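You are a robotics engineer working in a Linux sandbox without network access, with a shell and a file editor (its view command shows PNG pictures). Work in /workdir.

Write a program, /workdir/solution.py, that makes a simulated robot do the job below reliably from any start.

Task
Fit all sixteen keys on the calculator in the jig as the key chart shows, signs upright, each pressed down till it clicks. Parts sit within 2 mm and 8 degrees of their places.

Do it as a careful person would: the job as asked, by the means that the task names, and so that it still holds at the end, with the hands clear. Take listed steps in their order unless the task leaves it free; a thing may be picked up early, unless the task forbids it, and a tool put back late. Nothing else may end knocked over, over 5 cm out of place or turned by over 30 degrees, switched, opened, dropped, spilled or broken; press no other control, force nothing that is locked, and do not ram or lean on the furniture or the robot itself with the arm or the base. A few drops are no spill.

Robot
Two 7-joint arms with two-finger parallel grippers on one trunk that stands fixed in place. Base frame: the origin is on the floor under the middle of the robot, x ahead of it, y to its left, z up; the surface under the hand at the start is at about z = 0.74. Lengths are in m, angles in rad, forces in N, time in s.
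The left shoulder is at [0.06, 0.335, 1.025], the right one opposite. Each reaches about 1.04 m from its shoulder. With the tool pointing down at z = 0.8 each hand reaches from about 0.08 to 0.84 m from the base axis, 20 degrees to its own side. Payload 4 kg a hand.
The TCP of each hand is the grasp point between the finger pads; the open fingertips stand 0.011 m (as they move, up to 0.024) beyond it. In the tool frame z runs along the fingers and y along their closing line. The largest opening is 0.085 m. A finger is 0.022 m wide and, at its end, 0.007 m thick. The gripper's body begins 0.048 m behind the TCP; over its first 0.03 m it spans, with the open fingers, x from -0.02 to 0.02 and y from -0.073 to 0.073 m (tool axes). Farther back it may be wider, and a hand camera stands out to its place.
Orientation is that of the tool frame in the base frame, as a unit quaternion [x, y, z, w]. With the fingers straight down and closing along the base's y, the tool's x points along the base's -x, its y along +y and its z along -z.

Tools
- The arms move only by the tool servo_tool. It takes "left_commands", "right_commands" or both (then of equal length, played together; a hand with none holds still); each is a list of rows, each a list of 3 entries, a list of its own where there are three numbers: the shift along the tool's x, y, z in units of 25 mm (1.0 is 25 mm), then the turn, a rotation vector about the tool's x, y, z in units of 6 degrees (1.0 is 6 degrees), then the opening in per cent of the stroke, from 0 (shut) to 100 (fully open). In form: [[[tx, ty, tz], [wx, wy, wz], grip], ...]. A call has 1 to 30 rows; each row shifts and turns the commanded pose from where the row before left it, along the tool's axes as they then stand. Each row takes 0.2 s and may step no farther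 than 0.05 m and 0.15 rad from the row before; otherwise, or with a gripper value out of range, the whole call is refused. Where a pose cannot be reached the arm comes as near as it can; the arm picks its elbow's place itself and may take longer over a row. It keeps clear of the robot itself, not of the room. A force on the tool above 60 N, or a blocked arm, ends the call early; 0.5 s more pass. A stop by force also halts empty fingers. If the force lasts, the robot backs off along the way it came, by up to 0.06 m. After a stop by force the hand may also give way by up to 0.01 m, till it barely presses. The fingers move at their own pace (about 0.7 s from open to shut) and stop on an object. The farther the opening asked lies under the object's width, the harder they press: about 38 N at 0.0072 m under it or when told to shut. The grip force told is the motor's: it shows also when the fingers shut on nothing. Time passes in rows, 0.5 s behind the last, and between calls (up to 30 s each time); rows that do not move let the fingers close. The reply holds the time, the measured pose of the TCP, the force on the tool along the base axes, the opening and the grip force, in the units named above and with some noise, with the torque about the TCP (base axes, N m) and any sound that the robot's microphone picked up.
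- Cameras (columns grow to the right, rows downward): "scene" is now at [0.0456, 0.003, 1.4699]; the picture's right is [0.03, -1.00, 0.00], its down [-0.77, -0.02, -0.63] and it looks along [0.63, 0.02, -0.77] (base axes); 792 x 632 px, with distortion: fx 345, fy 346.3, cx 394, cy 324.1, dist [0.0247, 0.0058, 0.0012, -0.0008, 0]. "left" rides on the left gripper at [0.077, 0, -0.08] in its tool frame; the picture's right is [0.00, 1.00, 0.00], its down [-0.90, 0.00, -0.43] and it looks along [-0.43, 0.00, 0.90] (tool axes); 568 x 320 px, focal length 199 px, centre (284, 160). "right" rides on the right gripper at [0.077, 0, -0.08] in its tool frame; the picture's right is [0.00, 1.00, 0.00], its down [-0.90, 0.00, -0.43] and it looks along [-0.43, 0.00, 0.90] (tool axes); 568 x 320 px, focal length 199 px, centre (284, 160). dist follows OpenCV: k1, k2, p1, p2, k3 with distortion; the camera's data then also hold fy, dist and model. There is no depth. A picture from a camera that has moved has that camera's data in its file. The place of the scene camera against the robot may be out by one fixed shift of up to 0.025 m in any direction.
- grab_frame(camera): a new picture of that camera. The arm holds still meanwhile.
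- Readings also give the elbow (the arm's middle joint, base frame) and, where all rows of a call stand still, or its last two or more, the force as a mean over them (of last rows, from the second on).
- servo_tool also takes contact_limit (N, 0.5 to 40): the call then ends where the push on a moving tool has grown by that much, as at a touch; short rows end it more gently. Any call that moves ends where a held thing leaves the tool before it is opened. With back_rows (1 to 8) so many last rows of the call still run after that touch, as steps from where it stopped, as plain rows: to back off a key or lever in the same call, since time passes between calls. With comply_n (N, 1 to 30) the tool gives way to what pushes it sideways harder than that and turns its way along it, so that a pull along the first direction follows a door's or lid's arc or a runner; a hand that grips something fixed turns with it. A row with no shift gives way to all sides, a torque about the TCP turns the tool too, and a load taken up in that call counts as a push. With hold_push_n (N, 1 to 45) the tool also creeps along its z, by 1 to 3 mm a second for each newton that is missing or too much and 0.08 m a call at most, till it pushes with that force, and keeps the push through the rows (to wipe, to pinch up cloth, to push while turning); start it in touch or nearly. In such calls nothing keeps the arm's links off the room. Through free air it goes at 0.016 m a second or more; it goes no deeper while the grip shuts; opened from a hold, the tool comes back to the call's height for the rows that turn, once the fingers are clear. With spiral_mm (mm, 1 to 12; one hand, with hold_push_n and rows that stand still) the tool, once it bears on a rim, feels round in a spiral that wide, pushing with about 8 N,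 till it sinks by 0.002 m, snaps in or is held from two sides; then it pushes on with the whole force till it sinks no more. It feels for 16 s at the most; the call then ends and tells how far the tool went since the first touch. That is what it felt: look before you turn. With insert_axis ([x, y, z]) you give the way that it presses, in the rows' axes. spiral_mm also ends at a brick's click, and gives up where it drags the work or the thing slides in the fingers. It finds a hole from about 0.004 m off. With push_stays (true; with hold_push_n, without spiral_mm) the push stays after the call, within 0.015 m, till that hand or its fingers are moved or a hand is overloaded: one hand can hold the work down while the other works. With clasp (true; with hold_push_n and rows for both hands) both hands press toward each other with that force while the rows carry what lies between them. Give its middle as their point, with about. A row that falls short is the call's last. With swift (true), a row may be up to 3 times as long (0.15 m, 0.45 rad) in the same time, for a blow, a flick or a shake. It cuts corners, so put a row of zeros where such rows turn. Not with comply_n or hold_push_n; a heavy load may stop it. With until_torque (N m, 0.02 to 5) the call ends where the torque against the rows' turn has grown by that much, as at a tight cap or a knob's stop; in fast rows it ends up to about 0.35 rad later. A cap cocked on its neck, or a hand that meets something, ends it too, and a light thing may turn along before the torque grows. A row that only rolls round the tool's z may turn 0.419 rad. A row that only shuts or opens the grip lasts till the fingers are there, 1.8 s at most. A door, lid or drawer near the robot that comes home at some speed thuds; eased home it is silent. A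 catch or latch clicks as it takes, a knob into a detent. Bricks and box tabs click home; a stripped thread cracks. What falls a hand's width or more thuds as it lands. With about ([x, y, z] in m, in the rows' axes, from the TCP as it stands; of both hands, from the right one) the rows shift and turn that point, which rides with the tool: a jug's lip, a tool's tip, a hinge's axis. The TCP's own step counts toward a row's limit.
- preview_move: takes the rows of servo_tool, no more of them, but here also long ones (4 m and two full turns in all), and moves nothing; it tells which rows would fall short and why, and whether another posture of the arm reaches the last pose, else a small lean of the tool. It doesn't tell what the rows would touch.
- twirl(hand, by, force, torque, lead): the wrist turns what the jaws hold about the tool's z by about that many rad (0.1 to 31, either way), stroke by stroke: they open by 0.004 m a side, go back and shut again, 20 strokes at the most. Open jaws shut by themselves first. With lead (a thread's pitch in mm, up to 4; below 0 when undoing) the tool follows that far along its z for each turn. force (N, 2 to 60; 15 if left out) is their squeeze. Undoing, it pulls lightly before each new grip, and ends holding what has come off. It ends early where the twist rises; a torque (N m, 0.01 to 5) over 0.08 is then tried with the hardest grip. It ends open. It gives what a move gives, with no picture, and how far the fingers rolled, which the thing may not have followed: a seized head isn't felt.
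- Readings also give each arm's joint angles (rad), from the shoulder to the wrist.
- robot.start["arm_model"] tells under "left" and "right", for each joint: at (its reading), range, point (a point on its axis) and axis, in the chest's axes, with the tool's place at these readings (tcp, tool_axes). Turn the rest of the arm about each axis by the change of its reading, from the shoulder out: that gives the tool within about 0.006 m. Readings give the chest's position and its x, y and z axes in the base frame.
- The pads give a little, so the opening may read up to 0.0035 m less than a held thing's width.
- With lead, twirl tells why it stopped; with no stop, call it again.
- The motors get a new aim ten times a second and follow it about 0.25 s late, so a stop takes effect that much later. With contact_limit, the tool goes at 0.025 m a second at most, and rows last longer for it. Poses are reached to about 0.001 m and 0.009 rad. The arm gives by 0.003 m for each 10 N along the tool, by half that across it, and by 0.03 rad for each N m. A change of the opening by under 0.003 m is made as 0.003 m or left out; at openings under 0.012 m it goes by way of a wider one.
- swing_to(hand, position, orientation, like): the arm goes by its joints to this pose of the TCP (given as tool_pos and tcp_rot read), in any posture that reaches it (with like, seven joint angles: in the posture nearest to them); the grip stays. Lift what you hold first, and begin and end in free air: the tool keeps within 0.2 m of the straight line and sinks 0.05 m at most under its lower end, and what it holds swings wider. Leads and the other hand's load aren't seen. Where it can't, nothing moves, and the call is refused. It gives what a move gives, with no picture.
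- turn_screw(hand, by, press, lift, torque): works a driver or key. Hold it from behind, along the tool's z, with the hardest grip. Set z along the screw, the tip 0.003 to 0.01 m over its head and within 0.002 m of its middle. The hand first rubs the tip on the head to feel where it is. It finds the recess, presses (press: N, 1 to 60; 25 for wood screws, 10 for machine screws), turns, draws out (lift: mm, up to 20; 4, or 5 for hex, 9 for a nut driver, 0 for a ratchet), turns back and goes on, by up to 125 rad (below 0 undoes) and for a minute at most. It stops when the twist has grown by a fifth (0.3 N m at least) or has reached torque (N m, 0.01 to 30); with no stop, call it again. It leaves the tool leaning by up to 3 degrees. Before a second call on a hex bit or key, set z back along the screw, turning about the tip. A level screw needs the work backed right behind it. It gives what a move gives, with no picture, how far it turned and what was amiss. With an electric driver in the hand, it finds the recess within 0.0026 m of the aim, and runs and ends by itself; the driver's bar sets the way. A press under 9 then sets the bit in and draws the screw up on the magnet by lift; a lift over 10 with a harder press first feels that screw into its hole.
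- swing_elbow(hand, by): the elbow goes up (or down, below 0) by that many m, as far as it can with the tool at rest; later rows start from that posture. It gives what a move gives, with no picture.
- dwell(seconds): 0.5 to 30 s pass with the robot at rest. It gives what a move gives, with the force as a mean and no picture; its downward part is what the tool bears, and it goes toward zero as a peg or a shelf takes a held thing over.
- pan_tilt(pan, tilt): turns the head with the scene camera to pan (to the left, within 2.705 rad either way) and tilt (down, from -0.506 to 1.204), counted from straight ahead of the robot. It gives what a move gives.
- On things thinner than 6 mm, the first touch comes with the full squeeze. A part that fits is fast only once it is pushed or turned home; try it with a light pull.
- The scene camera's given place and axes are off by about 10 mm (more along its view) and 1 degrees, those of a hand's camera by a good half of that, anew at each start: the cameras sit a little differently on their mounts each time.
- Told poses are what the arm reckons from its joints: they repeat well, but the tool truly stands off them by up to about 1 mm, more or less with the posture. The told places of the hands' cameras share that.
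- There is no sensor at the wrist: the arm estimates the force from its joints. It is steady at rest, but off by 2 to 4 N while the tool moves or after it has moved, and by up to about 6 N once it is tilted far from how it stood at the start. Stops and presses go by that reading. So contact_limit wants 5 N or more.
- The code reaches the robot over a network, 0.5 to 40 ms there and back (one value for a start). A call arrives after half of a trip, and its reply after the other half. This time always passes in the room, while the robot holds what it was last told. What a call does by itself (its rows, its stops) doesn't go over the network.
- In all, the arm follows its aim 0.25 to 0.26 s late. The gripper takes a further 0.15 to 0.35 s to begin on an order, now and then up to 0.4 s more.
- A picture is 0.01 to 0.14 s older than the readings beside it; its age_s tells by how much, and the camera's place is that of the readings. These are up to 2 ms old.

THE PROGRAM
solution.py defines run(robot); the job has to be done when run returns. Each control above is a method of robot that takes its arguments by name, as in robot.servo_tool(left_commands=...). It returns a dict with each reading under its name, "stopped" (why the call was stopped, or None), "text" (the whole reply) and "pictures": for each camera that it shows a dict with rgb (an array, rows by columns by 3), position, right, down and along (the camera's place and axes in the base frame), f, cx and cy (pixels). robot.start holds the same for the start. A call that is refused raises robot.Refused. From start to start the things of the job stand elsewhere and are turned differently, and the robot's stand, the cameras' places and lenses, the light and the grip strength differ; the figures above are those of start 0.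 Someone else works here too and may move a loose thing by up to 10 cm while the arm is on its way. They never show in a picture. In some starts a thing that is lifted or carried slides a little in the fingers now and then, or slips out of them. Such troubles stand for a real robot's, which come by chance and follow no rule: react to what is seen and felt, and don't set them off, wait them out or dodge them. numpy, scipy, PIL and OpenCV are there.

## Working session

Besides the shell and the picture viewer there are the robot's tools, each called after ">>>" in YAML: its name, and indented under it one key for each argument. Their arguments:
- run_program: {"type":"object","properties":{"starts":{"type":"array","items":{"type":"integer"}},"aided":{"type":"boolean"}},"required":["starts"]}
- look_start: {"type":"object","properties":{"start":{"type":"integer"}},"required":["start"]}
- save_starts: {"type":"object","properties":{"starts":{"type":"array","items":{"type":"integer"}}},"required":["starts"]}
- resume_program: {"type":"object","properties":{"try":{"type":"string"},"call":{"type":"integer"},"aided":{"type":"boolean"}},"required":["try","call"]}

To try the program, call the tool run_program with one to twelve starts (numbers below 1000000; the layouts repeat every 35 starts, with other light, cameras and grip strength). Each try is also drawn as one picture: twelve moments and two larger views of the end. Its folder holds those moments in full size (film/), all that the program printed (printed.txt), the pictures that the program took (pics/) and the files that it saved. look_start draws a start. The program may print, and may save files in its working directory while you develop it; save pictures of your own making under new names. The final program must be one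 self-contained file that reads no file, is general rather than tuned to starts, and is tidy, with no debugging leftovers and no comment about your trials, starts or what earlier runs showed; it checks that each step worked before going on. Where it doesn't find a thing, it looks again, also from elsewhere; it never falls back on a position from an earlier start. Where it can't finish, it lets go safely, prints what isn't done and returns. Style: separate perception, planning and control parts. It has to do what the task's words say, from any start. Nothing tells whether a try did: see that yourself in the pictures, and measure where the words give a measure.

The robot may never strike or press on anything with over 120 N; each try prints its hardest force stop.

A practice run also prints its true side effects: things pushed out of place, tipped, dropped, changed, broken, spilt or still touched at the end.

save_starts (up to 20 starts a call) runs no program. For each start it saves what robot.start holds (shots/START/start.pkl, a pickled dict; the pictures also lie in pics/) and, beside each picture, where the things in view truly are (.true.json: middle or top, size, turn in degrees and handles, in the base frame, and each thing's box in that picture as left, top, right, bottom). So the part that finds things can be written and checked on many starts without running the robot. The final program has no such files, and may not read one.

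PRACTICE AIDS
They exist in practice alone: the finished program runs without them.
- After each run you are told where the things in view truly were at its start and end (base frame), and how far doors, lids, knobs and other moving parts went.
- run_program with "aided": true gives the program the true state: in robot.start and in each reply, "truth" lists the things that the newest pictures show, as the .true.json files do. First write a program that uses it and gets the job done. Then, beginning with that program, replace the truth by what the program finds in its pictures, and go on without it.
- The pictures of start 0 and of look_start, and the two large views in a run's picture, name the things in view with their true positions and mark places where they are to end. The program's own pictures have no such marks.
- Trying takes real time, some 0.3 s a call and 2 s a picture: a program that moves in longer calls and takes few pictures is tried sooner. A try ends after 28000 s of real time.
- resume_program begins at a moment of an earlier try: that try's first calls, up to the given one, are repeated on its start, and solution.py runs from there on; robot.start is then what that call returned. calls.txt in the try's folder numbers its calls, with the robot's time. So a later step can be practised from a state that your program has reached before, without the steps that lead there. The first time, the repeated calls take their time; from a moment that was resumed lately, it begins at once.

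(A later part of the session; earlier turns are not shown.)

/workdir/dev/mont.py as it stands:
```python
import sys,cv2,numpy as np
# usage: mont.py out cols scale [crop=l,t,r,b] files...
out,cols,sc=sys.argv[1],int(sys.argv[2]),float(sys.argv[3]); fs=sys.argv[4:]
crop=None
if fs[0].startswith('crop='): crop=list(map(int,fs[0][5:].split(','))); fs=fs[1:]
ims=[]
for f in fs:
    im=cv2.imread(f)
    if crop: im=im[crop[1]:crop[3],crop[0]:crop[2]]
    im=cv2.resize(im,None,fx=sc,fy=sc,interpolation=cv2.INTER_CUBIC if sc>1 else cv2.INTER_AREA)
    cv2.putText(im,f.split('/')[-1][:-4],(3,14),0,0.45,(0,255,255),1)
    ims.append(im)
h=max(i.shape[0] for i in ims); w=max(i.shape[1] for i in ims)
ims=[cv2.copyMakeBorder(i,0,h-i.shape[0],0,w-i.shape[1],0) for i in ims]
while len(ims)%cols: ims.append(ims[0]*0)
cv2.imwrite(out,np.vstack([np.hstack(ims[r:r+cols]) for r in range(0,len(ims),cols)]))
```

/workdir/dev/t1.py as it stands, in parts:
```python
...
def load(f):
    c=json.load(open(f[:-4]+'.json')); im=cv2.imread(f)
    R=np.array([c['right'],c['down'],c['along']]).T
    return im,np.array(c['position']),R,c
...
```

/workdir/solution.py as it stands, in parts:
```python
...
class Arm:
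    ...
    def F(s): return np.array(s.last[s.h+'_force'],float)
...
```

>>> run_program:
  starts: [12]
  aided: true

```text
start 12: the program ran to its end; ended at 98 s after 73 calls; force stops 0; side effects: none; picture: runs/008_start12/film.png
truly, at the start (base frame, m): seven key middle [0.691, 0.146, 0.749], turned -53.0 degrees; eight key middle [0.746, 0.143, 0.75], turned 44.0 degrees; nine key middle [0.595, 0.206, 0.749], turned 99.0 degrees; divide key middle [0.504, 0.03, 0.75], turned -111.0 degrees; four key middle [0.466, 0.155, 0.75], turned 19.0 degrees; five key middle [0.673, -0.218, 0.75], turned 129.0 degrees; six key middle [0.53, 0.133, 0.75], turned 146.0 degrees; times key middle [0.476, -0.094, 0.75], turned 11.0 degrees; one key middle [0.633, -0.047, 0.753], turned -174.0 degrees; two key middle [0.489, 0.204, 0.75], turned 37.0 degrees; three key middle [0.804, 0.318, 0.75], turned 0.0 degrees; minus key middle [0.548, 0.085, 0.75], turned -152.0 degrees; clear key middle [0.571, -0.212, 0.75], turned -99.0 degrees; zero key middle [0.462, 0.013, 0.75], turned 164.0 degrees; equals key middle [0.634, 0.329, 0.748], turned 176.0 degrees; plus key middle [0.796, -0.059, 0.75], turned -154.0 degrees
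truly, at the end (base frame, m): seven key middle [0.691, 0.146, 0.749], turned -53.0 degrees; nine key middle [0.595, 0.206, 0.749], turned 99.0 degrees; divide key middle [0.504, 0.03, 0.75], turned -111.0 degrees; four key middle [0.659, 0.1, 0.778], turned -90.0 degrees; five key middle [0.673, -0.218, 0.75], turned 129.0 degrees; six key middle [0.53, 0.133, 0.75], turned 146.0 degrees; times key middle [0.476, -0.094, 0.75], turned 11.0 degrees; one key middle [0.633, -0.047, 0.753], turned -174.0 degrees; two key middle [0.489, 0.204, 0.75], turned 37.0 degrees; three key middle [0.804, 0.318, 0.75], turned 0.0 degrees; minus key middle [0.548, 0.085, 0.75], turned -152.0 degrees; clear key middle [0.571, -0.212, 0.75], turned -99.0 degrees; zero key middle [0.462, 0.013, 0.75], turned 164.0 degrees; equals key middle [0.634, 0.329, 0.748], turned 176.0 degrees; plus key middle [0.796, -0.059, 0.75], turned -154.0 degrees; talking calculator middle [0.672, 0.06, 0.769], turned -90.0 degrees
1.6, 0.1, 2.0] 0.022 
(0, -2, 0)
left t 62.5 [658.9  89.4 805.3] err [ 0.   0.8 -0.7] [-0.1  0.   0.1] F [0.9, 0.1, 2.1] 0.022 
left t 63.8 [659.2  89.7 798.4] err [ 0.3  1.1 -0.1] [0.  0.  0.1] F [-0.6, 0.9, 1.6] 0.022 
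(0, -2.5, 0)
left t 65.5 [658.9  89.  805.8] err [ 0.   0.9 -0.2] [0.  0.  0.1] F [0.0, 0.9, 1.4] 0.022 
left t 66.8 [658.9  89.7 797.3] err [ 0.   1.6 -1.2] [0.2 0.1 0.1] F [0.0, 2.9, 1.9] 0.022 
(0, 0, 4)
left t 68.6 [658.4  90.5 806.1] err [-0.5 -0.1  0.1] [ 0.3  0.1 -0.2] F [-1.1, -0.6, 4.0] 0.022 
left t 69.9 [658.5  90.3 805.7] err [-0.4 -0.3  7.2] [ 0.3 -0.1 -0.1] F [-2.8, -0.2, 13.3] 0.022 
(0, 0, 8)
left t 71.6 [657.6  90.5 807.5] err [-1.3 -0.1  1.5] [ 0.1  0.2 -0.9] F [-4.8, 2.6, 4.9] 0.0223 
left t 72.9 [657.6  90.4 807.4] err [-1.3 -0.2  8.9] [ 0.2  0.1 -0.9] F [-8.5, 4.3, 14.9] 0.0223 
(0, 0, 0)
left t 74.6 [658.7  90.9 805.7] err [-0.2  0.3 -0.3] [-0.1 -0.3  0.1] F [0.4, -0.6, 0.9] 0.022 
left t 75.9 [659.3  90.4 805.5] err [ 0.4 -0.2  7. ] [-0.2 -0.6  0.1] F [-1.4, -0.4, 10.0] 0.022 
left t 77.6 [659.9  91.4 805.3] err [-2.  -1.2  0.8] [-0.1  0.5 -0.1] F [-3.8, -0.7, 3.1] 0.022 
left t 94.5 [658.9  99.5 804.9] err [-3.   6.9  0.4] [ 0.  -1.4  0. ] F [1.6, -2.0, 3.0] 0.022 
t: 94.5
left_tool_pos: [0.6589, 0.0995, 0.8049]
left_tcp_rot: [0.0, 1.0, 0.0, 0.012]
left_force: [1.6, -2.0, 3.0]
left_mean force: [-0.49, -0.11, 7.76]
left_ft_torque: [0.16, 0.06, -0.17]
left_finger_gap: 0.022
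left_finger_force: 38.9
left_joint angles: [0.166, 1.056, -0.508, 1.021, 0.494, 1.148, 2.501]
left_elbow: [0.4209, 0.276, 1.2349]
right_tool_pos: [0.3997, -0.399, 1.0503]
right_tcp_rot: [0.0, 1.0, 0.0, 0.001]
right_force: [0.7, -0.5, -0.5]
right_mean force: [0.44, -0.63, -0.05]
right_ft_torque: [0.04, 0.27, 0.3]
right_finger_gap: 0.0853
right_finger_force: 0.0
right_joint angles: [-1.152, 0.271, -1.185, 1.712, 0.257, 1.333, 3.06]
right_elbow: [0.0949, -0.4309, 1.432]
left joints allow a turn about the tool's z of: [0.698, -6.283]
the left tool went since the first touch: [-0.0009, 0.0081, -0.0002]
chest position: [0.0, -0.0001, 1.0246]
chest axes: [[1.0, 0.0, 0.0], [0.0, 1.0, 0.0], [0.0, 0.0, 1.0]]
head pan, tilt: [0.131, 0.883]
left t 96.9 [658.8 100.  805.1] err [-0.1  0.5  0.2] [0.1 0.1 0. ] F [0.5, -0.5, 0.0] 0.0338 
left t 97.6 [657.2 100.4 832.6] err [-1.7  0.9 -2.3] [0.1 0.1 0. ] F [0.6, -0.3, 1.1] 0.0335 
{'name': 'four key', 'centre': [0.659, 0.1, 0.778], 'size': [0.022, 0.017, 0.02], 'yaw': -90.0, 'tilt': 2, 'foot_top_z': [0.768, 0.789]}
```

```bash
cd /workdir; head -50 runs/008_start12/printed.txt | cut -c1-200
```

```text
right t 2.4 [ 399.5 -399.  1050.4] err [-0.5  1.   0.4] [ 0.1 -0.2  0.1] F [0.8, -0.4, -0.4] 0.0853 
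left t 5.7 [466.4 155.  828.9] err [ 0.4  0.  -1.1] [ 0.2  0.1 -0. ] F [-1.0, -0.6, 1.4] 0.0389 
left t 6.9 [466.  155.1 776.8] err [ 0.   0.1 -1.2] [ 0.2  0.1 -0.2] F [0.8, -1.1, 1.7] 0.0389 
left t 8.8 [465.6 155.3 777.4] err [-0.4  0.3 -0.6] [-0.   0.2  0.1] F [1.2, -0.6, 2.0] 0.022 
left t 9.7 [465.9 155.  829.5] err [-0.1  0.  -0.5] [-0.1  0.1  0.2] F [0.0, -0.6, 1.7] 0.022 
left t 13.1 [658.6  90.7 828.9] err [-0.3  0.1 -1.1] [ 0.  -0.1  0.1] F [-1.5, -0.9, 1.3] 0.022 
(0, 0, 0)
left t 14.1 [658.4  90.7 805. ] err [-0.5  0.1 -1. ] [ 0.  -0.2  0.2] F [0.6, 0.0, 1.4] 0.022 
left t 15.4 [658.8  90.5 799.2] err [-0.1 -0.1  0.7] [-0.1 -0.2  0.2] F [0.0, -0.9, 4.1] 0.022 
(1, 0, 0)
left t 17.0 [659.6  91.2 805.8] err [-0.3  0.6 -0.2] [ 0.  -0.2  0.2] F [0.2, -1.3, 0.8] 0.022 
left t 18.4 [659.8  90.8 799.2] err [-0.1  0.2  0.7] [ 0.  -0.2  0.2] F [-0.1, -0.5, 3.1] 0.022 
(1.5, 0, 0)
left t 20.2 [660.   91.  805.4] err [-0.4  0.4 -0.6] [ 0.  -0.2  0.2] F [0.1, 0.0, 1.7] 0.022 
left t 21.5 [659.8  91.  799.1] err [-0.6  0.4  0.6] [ 0.  -0.2  0.2] F [-1.0, 0.8, 4.0] 0.022 
(2, 0, 0)
left t 23.1 [660.8  91.2 805.8] err [-0.1  0.6 -0.2] [ 0.  -0.2  0.2] F [-0.2, -0.2, 2.2] 0.022 
left t 24.5 [660.8  91.2 802.5] err [-0.1  0.6  4. ] [ 0.  -0.2  0.2] F [-3.1, 0.9, 8.7] 0.022 
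(2.5, 0, 0)
left t 26.1 [661.5  91.2 805.6] err [ 0.1  0.6 -0.4] [0.  0.  0.1] F [0.2, 0.0, 2.2] 0.022 
left t 27.4 [661.8  90.8 802.7] err [0.4 0.2 4.2] [0.  0.  0.1] F [-2.7, 1.6, 10.2] 0.022 
(-1, 0, 0)
left t 29.1 [657.8  91.7 805.7] err [-0.1  1.1 -0.3] [-0.1  0.   0.1] F [-0.2, -1.1, 2.1] 0.022 
left t 30.4 [659.   90.9 800.1] err [1.1 0.3 1.6] [-0.1 -0.3  0.1] F [1.5, -1.4, 3.4] 0.022 
(-1.5, 0, 0)
left t 32.2 [657.4  90.9 805.8] err [-0.   0.3 -0.2] [-0.1  0.   0.1] F [0.4, 0.3, 1.6] 0.022 
left t 33.6 [658.5  90.9 799.7] err [1.1 0.3 1.2] [-0.1 -0.2  0.1] F [1.4, -0.8, 3.8] 0.022 
(-2, 0, 0)
left t 35.4 [656.9  90.9 805.7] err [ 0.   0.3 -0.3] [-0.1  0.   0.1] F [-0.3, 0.4, 1.4] 0.022 
left t 36.7 [658.3  91.  800.3] err [1.4 0.4 1.8] [-0.2 -0.3  0.1] F [1.4, -1.3, 3.5] 0.022 
(-2.5, 0, 0)
left t 39.8 [656.8  91.3 805.7] err [ 0.4  0.7 -0.3] [0.  0.  0.1] F [0.9, -0.1, 2.0] 0.022 
left t 41.2 [657.5  91.1 799.5] err [1.1 0.5 1. ] [-0.1 -0.5  0.2] F [3.5, -0.4, 3.1] 0.022 
(0, 1, 0)
left t 42.8 [658.6  92.6 805.6] err [-0.3  1.  -0.4] [-0.1  0.   0.1] F [-0.1, 0.5, 1.5] 0.022 
left t 44.1 [658.5  91.5 799.1] err [-0.4 -0.1  0.6] [-0.1  0.   0.1] F [0.2, -0.2, 4.6] 0.022 
(0, 1.5, 0)
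left t 47.3 [658.8  92.4 805.3] err [-0.1  0.3 -0.7] [0.  0.  0.1] F [1.6, -0.2, 1.3] 0.022 
left t 48.6 [659.   91.4 799.7] err [ 0.1 -0.7  1.2] [-0.2 -0.1  0.1] F [0.4, 0.0, 5.5] 0.022 
(0, 2, 0)
left t 50.4 [658.6  93.2 806. ] err [-0.3  0.6  0. ] [-0.1  0.   0.1] F [-1.1, 2.8, 1.3] 0.022 
left t 51.8 [659.2  92.5 802.1] err [ 0.3 -0.1  3.6] [-0.1 -0.1  0.1] F [-2.6, 2.6, 6.2] 0.022 
(0, 2.5, 0)
left t 53.4 [658.7  93.8 805.6] err [-0.2  0.7 -0.4] [-0.1  0.   0.1] F [-0.2, 0.5, 0.0] 0.022 
left t 54.7 [659.1  93.6 803.1] err [0.2 0.5 4.6] [0.  0.  0.1] F [-2.6, 1.2, 8.4] 0.022 
(0, -1, 0)
left t 56.4 [658.7  89.8 805.6] err [-0.2  0.2 -0.4] [0.  0.  0.1] F [0.6, -0.2, 2.4] 0.022 
left t 57.7 [659.   90.3 800.7] err [0.1 0.7 2.2] [0.1 0.  0.1] F [-1.1, 1.7, 10.8] 0.022 
(0, -1.5, 0)
left t 59.5 [658.8  89.7 808.6] err [-0.1  0.6  2.6] [-0.1  0.   0.1] F [-0.9, 0.4, 6.5] 0.022 
```

```bash
cd /workdir; sed -n 46,62p runs/008_start12/printed.txt | cut -c1-200; P=runs/008_start12; python3 dev/mont.py v/b.png 3 1.1 $(ls $P/pics/*left.png | tail -3); ls $P/film; python3 dev/mont.py v/a.png 4 2.4 crop=290,210,470,390 $P/film/*.png
```

```text
(0, -1, 0)
left t 56.4 [658.7  89.8 805.6] err [-0.2  0.2 -0.4] [0.  0.  0.1] F [0.6, -0.2, 2.4] 0.022 
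left t 57.7 [659.   90.3 800.7] err [0.1 0.7 2.2] [0.1 0.  0.1] F [-1.1, 1.7, 10.8] 0.022 
(0, -1.5, 0)
left t 59.5 [658.8  89.7 808.6] err [-0.1  0.6  2.6] [-0.1  0.   0.1] F [-0.9, 0.4, 6.5] 0.022 
left t 60.8 [658.9  89.8 798.2] err [ 0.   0.7 -0.3] [0.  0.  0.1] F [1.6, 0.1, 2.0] 0.022 
(0, -2, 0)
left t 62.5 [658.9  89.4 805.3] err [ 0.   0.8 -0.7] [-0.1  0.   0.1] F [0.9, 0.1, 2.1] 0.022 
left t 63.8 [659.2  89.7 798.4] err [ 0.3  1.1 -0.1] [0.  0.  0.1] F [-0.6, 0.9, 1.6] 0.022 
(0, -2.5, 0)
left t 65.5 [658.9  89.  805.8] err [ 0.   0.9 -0.2] [0.  0.  0.1] F [0.0, 0.9, 1.4] 0.022 
left t 66.8 [658.9  89.7 797.3] err [ 0.   1.6 -1.2] [0.2 0.1 0.1] F [0.0, 2.9, 1.9] 0.022 
(0, 0, 4)
left t 68.6 [658.4  90.5 806.1] err [-0.5 -0.1  0.1] [ 0.3  0.1 -0.2] F [-1.1, -0.6, 4.0] 0.022 
left t 69.9 [658.5  90.3 805.7] err [-0.4 -0.3  7.2] [ 0.3 -0.1 -0.1] F [-2.8, -0.2, 13.3] 0.022 
(0, 0, 8)
left t 71.6 [657.6  90.5 807.5] err [-1.3 -0.1  1.5] [ 0.1  0.2 -0.9] F [-4.8, 2.6, 4.9] 0.0223 
00_0s.png
01_6s.png
02_18s.png
03_24s.png
04_30s.png
05_42s.png
06_47s.png
07_58s.png
08_64s.png
09_70s.png
10_94s.png
11_98s.png
```

View /workdir/v/b.png

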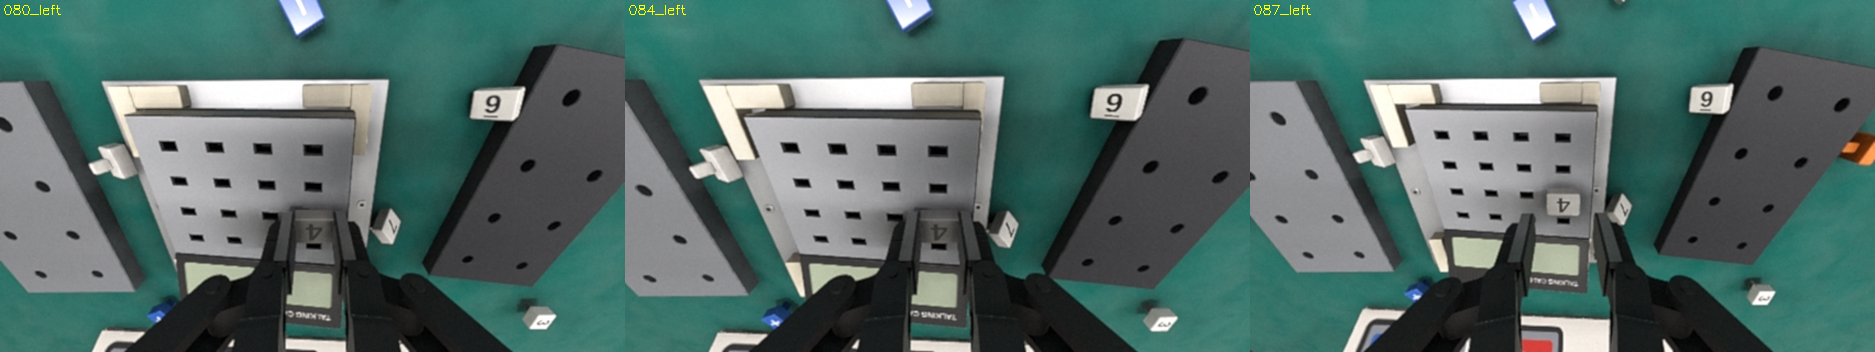

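View /workdir/v/a.png

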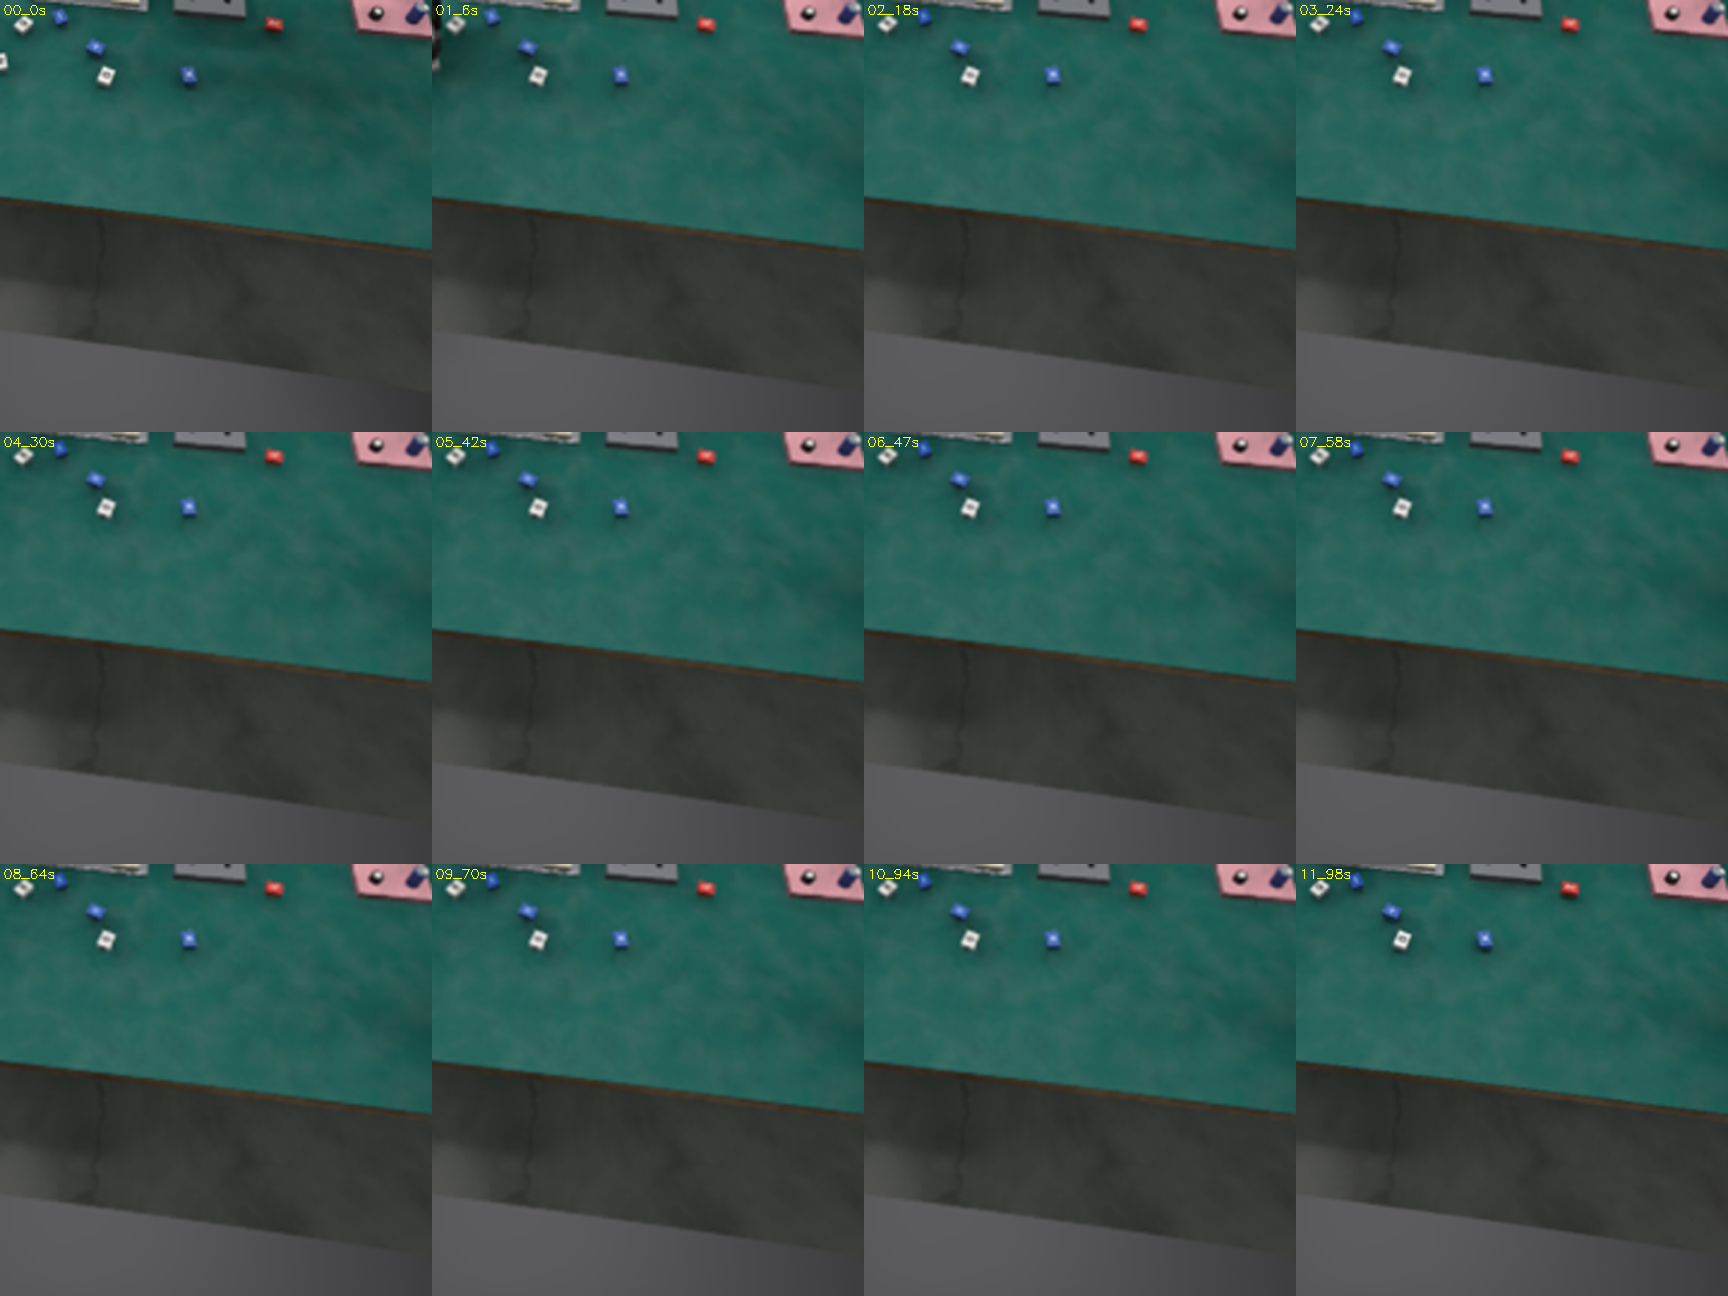

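```bash
cd /workdir; mkdir -p parts
cat > parts/00_head.py <<'EOF'
"""Fit the sixteen keys on the calculator in the jig, as the key chart shows.

The program has four parts: geometry (frames and the sizes of things),
perception (what the hand cameras show), planning (reach, clearance, grasps)
and control (moves of the arms and the steps of the job).
Lengths are in m and angles in rad unless a name says otherwise.
"""
import itertools
from dataclasses import dataclass, field

import cv2
import numpy as np
from scipy import ndimage
from scipy.optimize import least_squares, linear_sum_assignment
from scipy.spatial.transform import Rotation

EOF
cat > parts/10_geometry.py <<'EOF'

# =============================================================================
# Geometry
# =============================================================================

MM = 0.001
UP = np.array([0.0, 0.0, 1.0])
HANDS = ("left", "right")


def turn(axis, angle):
    """Rotation matrix about a unit axis."""
    return Rotation.from_rotvec(np.asarray(axis, float) * angle).as_matrix()


def unit(vector):
    return vector / max(np.linalg.norm(vector), 1e-12)


def wrap(angle):
    return (angle + np.pi) % (2 * np.pi) - np.pi


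class Pose:
    """A rigid frame: axes (columns of rot) and origin (pos)."""

    def __init__(self, rot=None, pos=(0, 0, 0)):
        self.rot = np.eye(3) if rot is None else np.asarray(rot, float)
        self.pos = np.asarray(pos, float)

    @classmethod
    def flat(cls, x, y, z, yaw):
        return cls(turn(UP, yaw), (x, y, z))

    @classmethod
    def nudge(cls, six):
        """The small motion made of a shift and a rotation vector."""
        return cls(Rotation.from_rotvec(six[3:6]).as_matrix(), six[:3])

    def __matmul__(self, other):
        return Pose(self.rot @ other.rot, self.rot @ other.pos + self.pos)

    def __call__(self, points):
        return np.asarray(points, float) @ self.rot.T + self.pos

    def inverse(self):
        return Pose(self.rot.T, -self.rot.T @ self.pos)

    def shifted(self, shift):
        return Pose(self.rot, self.pos + shift)

    def raised(self, height):
        return self.shifted(UP * height)

    @property
    def yaw(self):
        return np.arctan2(self.rot[1, 0], self.rot[0, 0])

    @property
    def tilt(self):
        return np.arccos(np.clip(self.rot[2, 2], -1, 1))

    def angle_to(self, other):
        return np.arccos(np.clip((np.trace(self.rot.T @ other.rot) - 1) / 2, -1, 1))


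def box(x0, x1, y0, y1, z0, z1):
    """An upright box, given in mm, as its low and high corner in m."""
    return np.array([[x0, y0, z0], [x1, y1, z1]], float) * MM


def corners(extent):
    return np.array(list(itertools.product(*extent.T)))


FINGERS_DOWN = np.diag([-1.0, 1.0, -1.0])


def tool_rot(yaw, lean=(0.0, 0.0, 0.0)):
    """Fingers down, turned by yaw, then leant by a level rotation vector."""
    return Rotation.from_rotvec(lean).as_matrix() @ turn(UP, yaw) @ FINGERS_DOWN


def yaw_and_lean(rot):
    """The inverse of tool_rot."""
    axis = np.cross(UP, -rot[:, 2])
    lean = unit(axis) * np.arctan2(np.linalg.norm(axis), -rot[2, 2])
    level = Rotation.from_rotvec(-lean).as_matrix() @ rot @ FINGERS_DOWN
    return np.arctan2(level[1, 0], level[0, 0]), lean


# The hand, in the tool frame.
STROKE = 0.085
CAMERA_MOUNT = Pose(turn((0, 1, 0), -np.radians(25.47)) @ turn(UP, np.pi / 2), (0.077, 0, -0.08))


def fingertip(gap):
    """How far the fingertips stand beyond the TCP at this opening."""
    return np.sqrt(0.057 ** 2 - (gap / 2 - 0.006) ** 2) - 0.0327

EOF
cat > parts/40_reach.py <<'EOF'

# =============================================================================
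# Planning: what the arms reach
# =============================================================================

SHOULDERS = {"left": np.array([0.06, 0.335, 1.025]), "right": np.array([0.06, -0.335, 1.025])}
SIDE = {"left": 1.0, "right": -1.0}
UPPER_ARM, FOREARM, WRIST_TO_TCP = 0.4208, 0.3143, 0.3095
FULL_REACH = 0.722


@dataclass
class Posture:
    """The elbow-up posture for a tool pose. Roll runs from stop (0) to stop (2 pi)."""
    stretch: float
    swing: float
    bend: float
    roll: float
    joints: list

    @property
    def feasible(self):
        return (0.27 < self.stretch < FULL_REACH and 0.22 < self.bend < 1.9
                and abs(self.swing) < 1.9 and 0.15 < self.roll < 2 * np.pi - 0.15)


def posture(hand, pose):
    along = pose.rot[:, 2]
    span = pose.pos - WRIST_TO_TCP * along - SHOULDERS[hand]
    stretch = np.linalg.norm(span)
    out, left = span / stretch, unit(np.cross(UP, span))
    reach = min(stretch, UPPER_ARM + FOREARM - 1e-4)
    rise = np.arccos(np.clip((UPPER_ARM ** 2 + reach ** 2 - FOREARM ** 2) / (2 * UPPER_ARM * reach), -1, 1))
    upper = np.cos(rise) * out + np.sin(rise) * np.cross(out, left)
    fore = unit(reach * out - UPPER_ARM * upper)
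    hinge = unit(np.cross(fore, along))
    swing = np.arctan2(np.cross(left, hinge) @ fore, left @ hinge)
    bend = np.arccos(np.clip(fore @ along, -1, 1))
    roll = np.arctan2(np.cross(pose.rot[:, 1], hinge) @ along, hinge @ pose.rot[:, 1]) % (2 * np.pi)
    side = SIDE[hand]
    joints = [-side * np.arctan2(span[1], span[0]), np.arccos(upper[2]), 0.0,
              np.arccos(np.clip(upper @ fore, -1, 1)), side * swing, bend, side * (np.pi - roll)]
    return Posture(stretch, swing, bend, roll, [float(q) for q in joints])


def glide(start, end, laps=0, step=0.045):
    """Poses from start (left out) to end; yaw goes the short way plus whole laps."""
    (yaw0, lean0), (yaw1, lean1) = yaw_and_lean(start.rot), yaw_and_lean(end.rot)
    sweep = wrap(yaw1 - yaw0) + 2 * np.pi * laps
    count = max(1, np.linalg.norm(end.pos - start.pos) / step,
                (abs(sweep) + np.linalg.norm(lean1 - lean0)) / 0.14)
    shares = np.linspace(0, 1, int(np.ceil(count)) + 1)[1:]
    return [Pose(tool_rot(yaw0 + s * sweep, lean0 + s * (lean1 - lean0)),
                 start.pos + s * (end.pos - start.pos)) for s in shares]


def glide_within_stops(hand, start, roll, end):
    """The glide whose way round keeps the wrist between its stops."""
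    def overrun(path):
        rolls = np.unwrap([roll] + [posture(hand, pose).roll for pose in [start] + path])
        return abs(rolls[-1] - np.pi)
    return min((glide(start, end, laps) for laps in (0, 1, -1)), key=overrun)

EOF
cat > dev/t5.py <<'EOF'
exec(''.join(open(f'parts/{n}.py').read() for n in ['00_head','10_geometry','40_reach']))
import pickle
np.set_printoptions(precision=3,suppress=True,linewidth=200)
print(CAMERA_MOUNT.rot.T,[fingertip(g) for g in (0,.017,.022,.04,.085)])
s=pickle.load(open('shots/0/start.pkl','rb'))
def fk(h,q):
    m=s['arm_model'][h]; T=Pose()
    for a,p,d in zip(m['axis'],m['point'],np.array(q)-m['at']):
        R=turn(unit(np.array(a)),d); T=T@Pose(R,p-R@p)
    return (T@Pose(np.array(m['tool_axes']).T,m['tcp'])).raised(1.025)
for h in HANDS:
    for P in [Pose(tool_rot(1.0),(.6,0,.8)),Pose(tool_rot(4.0,(0.7,0,0)),(.45,0,.78)),Pose(tool_rot(2.0,(0,-.3,0)),(.8,0,.78))]:
        q=posture(h,P); F=fk(h,q.joints); print(h,np.array(q.joints),q.feasible,F.pos-P.pos,F.angle_to(P), yaw_and_lean(P.rot))
EOF
python3 dev/t5.py
```

```text
[[ 0.     1.     0.   ]
 [-0.903  0.    -0.43 ]
 [-0.43   0.     0.903]] [np.float64(0.023983330883073556), np.float64(0.024245149047131313), np.float64(0.024080278266313565), np.float64(0.02255395913416522), np.float64(0.011080703511935484)]
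left [0.555 1.004 0.    1.035 0.    1.103 1.586] True [-0.001 -0.006 -0.   ] 0.0 (np.float64(1.0), array([ 0., -0.,  0.]))
left [ 0.94   1.198  0.     0.912  0.39   1.624 -1.898] True [-0.001 -0.006 -0.   ] 0.0 (np.float64(-2.2831853071795867), array([ 0.7, -0. ,  0. ]))
left [0.477 1.418 0.    0.194 0.143 1.264 0.64 ] False [-0.001 -0.006 -0.   ] 0.0 (np.float64(1.9999999999999998), array([ 0. , -0.3,  0. ]))
right [ 0.555  1.004  0.     1.035 -0.     1.103 -2.697] True [-0.001  0.006 -0.   ] 0.0 (np.float64(1.0), array([ 0., -0.,  0.]))
right [ 0.335  0.818  0.     1.98  -1.475  0.658  1.882] True [-0.     0.006 -0.   ] 0.0 (np.float64(-2.2831853071795867), array([ 0.7, -0. ,  0. ]))
right [ 0.477  1.418  0.     0.194  0.143  1.264 -1.643] False [-0.001  0.006 -0.   ] 0.0 (np.float64(1.9999999999999998), array([ 0. , -0.3,  0. ]))
```

```bash
cd /workdir; python3 - <<'EOF'
import cv2,numpy as np
a=cv2.imread('runs/007_start12/pics/093_left.png')[125:185,150:305]
b=cv2.imread('runs/006_start12/pics/016_left.png')[100:160,215:370]
im=np.vstack([a,b]); im=(255*(im/255.)**0.6).astype(np.uint8)
cv2.imwrite('v/a.png',cv2.resize(im,None,fx=7,fy=7,interpolation=cv2.INTER_CUBIC))
g=cv2.imread('runs/007_start12/pics/093_left.png',0); print(g[128:146,284]); print(g[137,271:298])
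EOF
```

```text
[138 137 139 123  69  18  11   4   0   2   1  14  34  53  91 120 126 124]
[136 138 138 137 121  78  52  30   0   0   0   0   0   2   1   1   2   2
   0   5  24  39  66 110 120 119 118]
```

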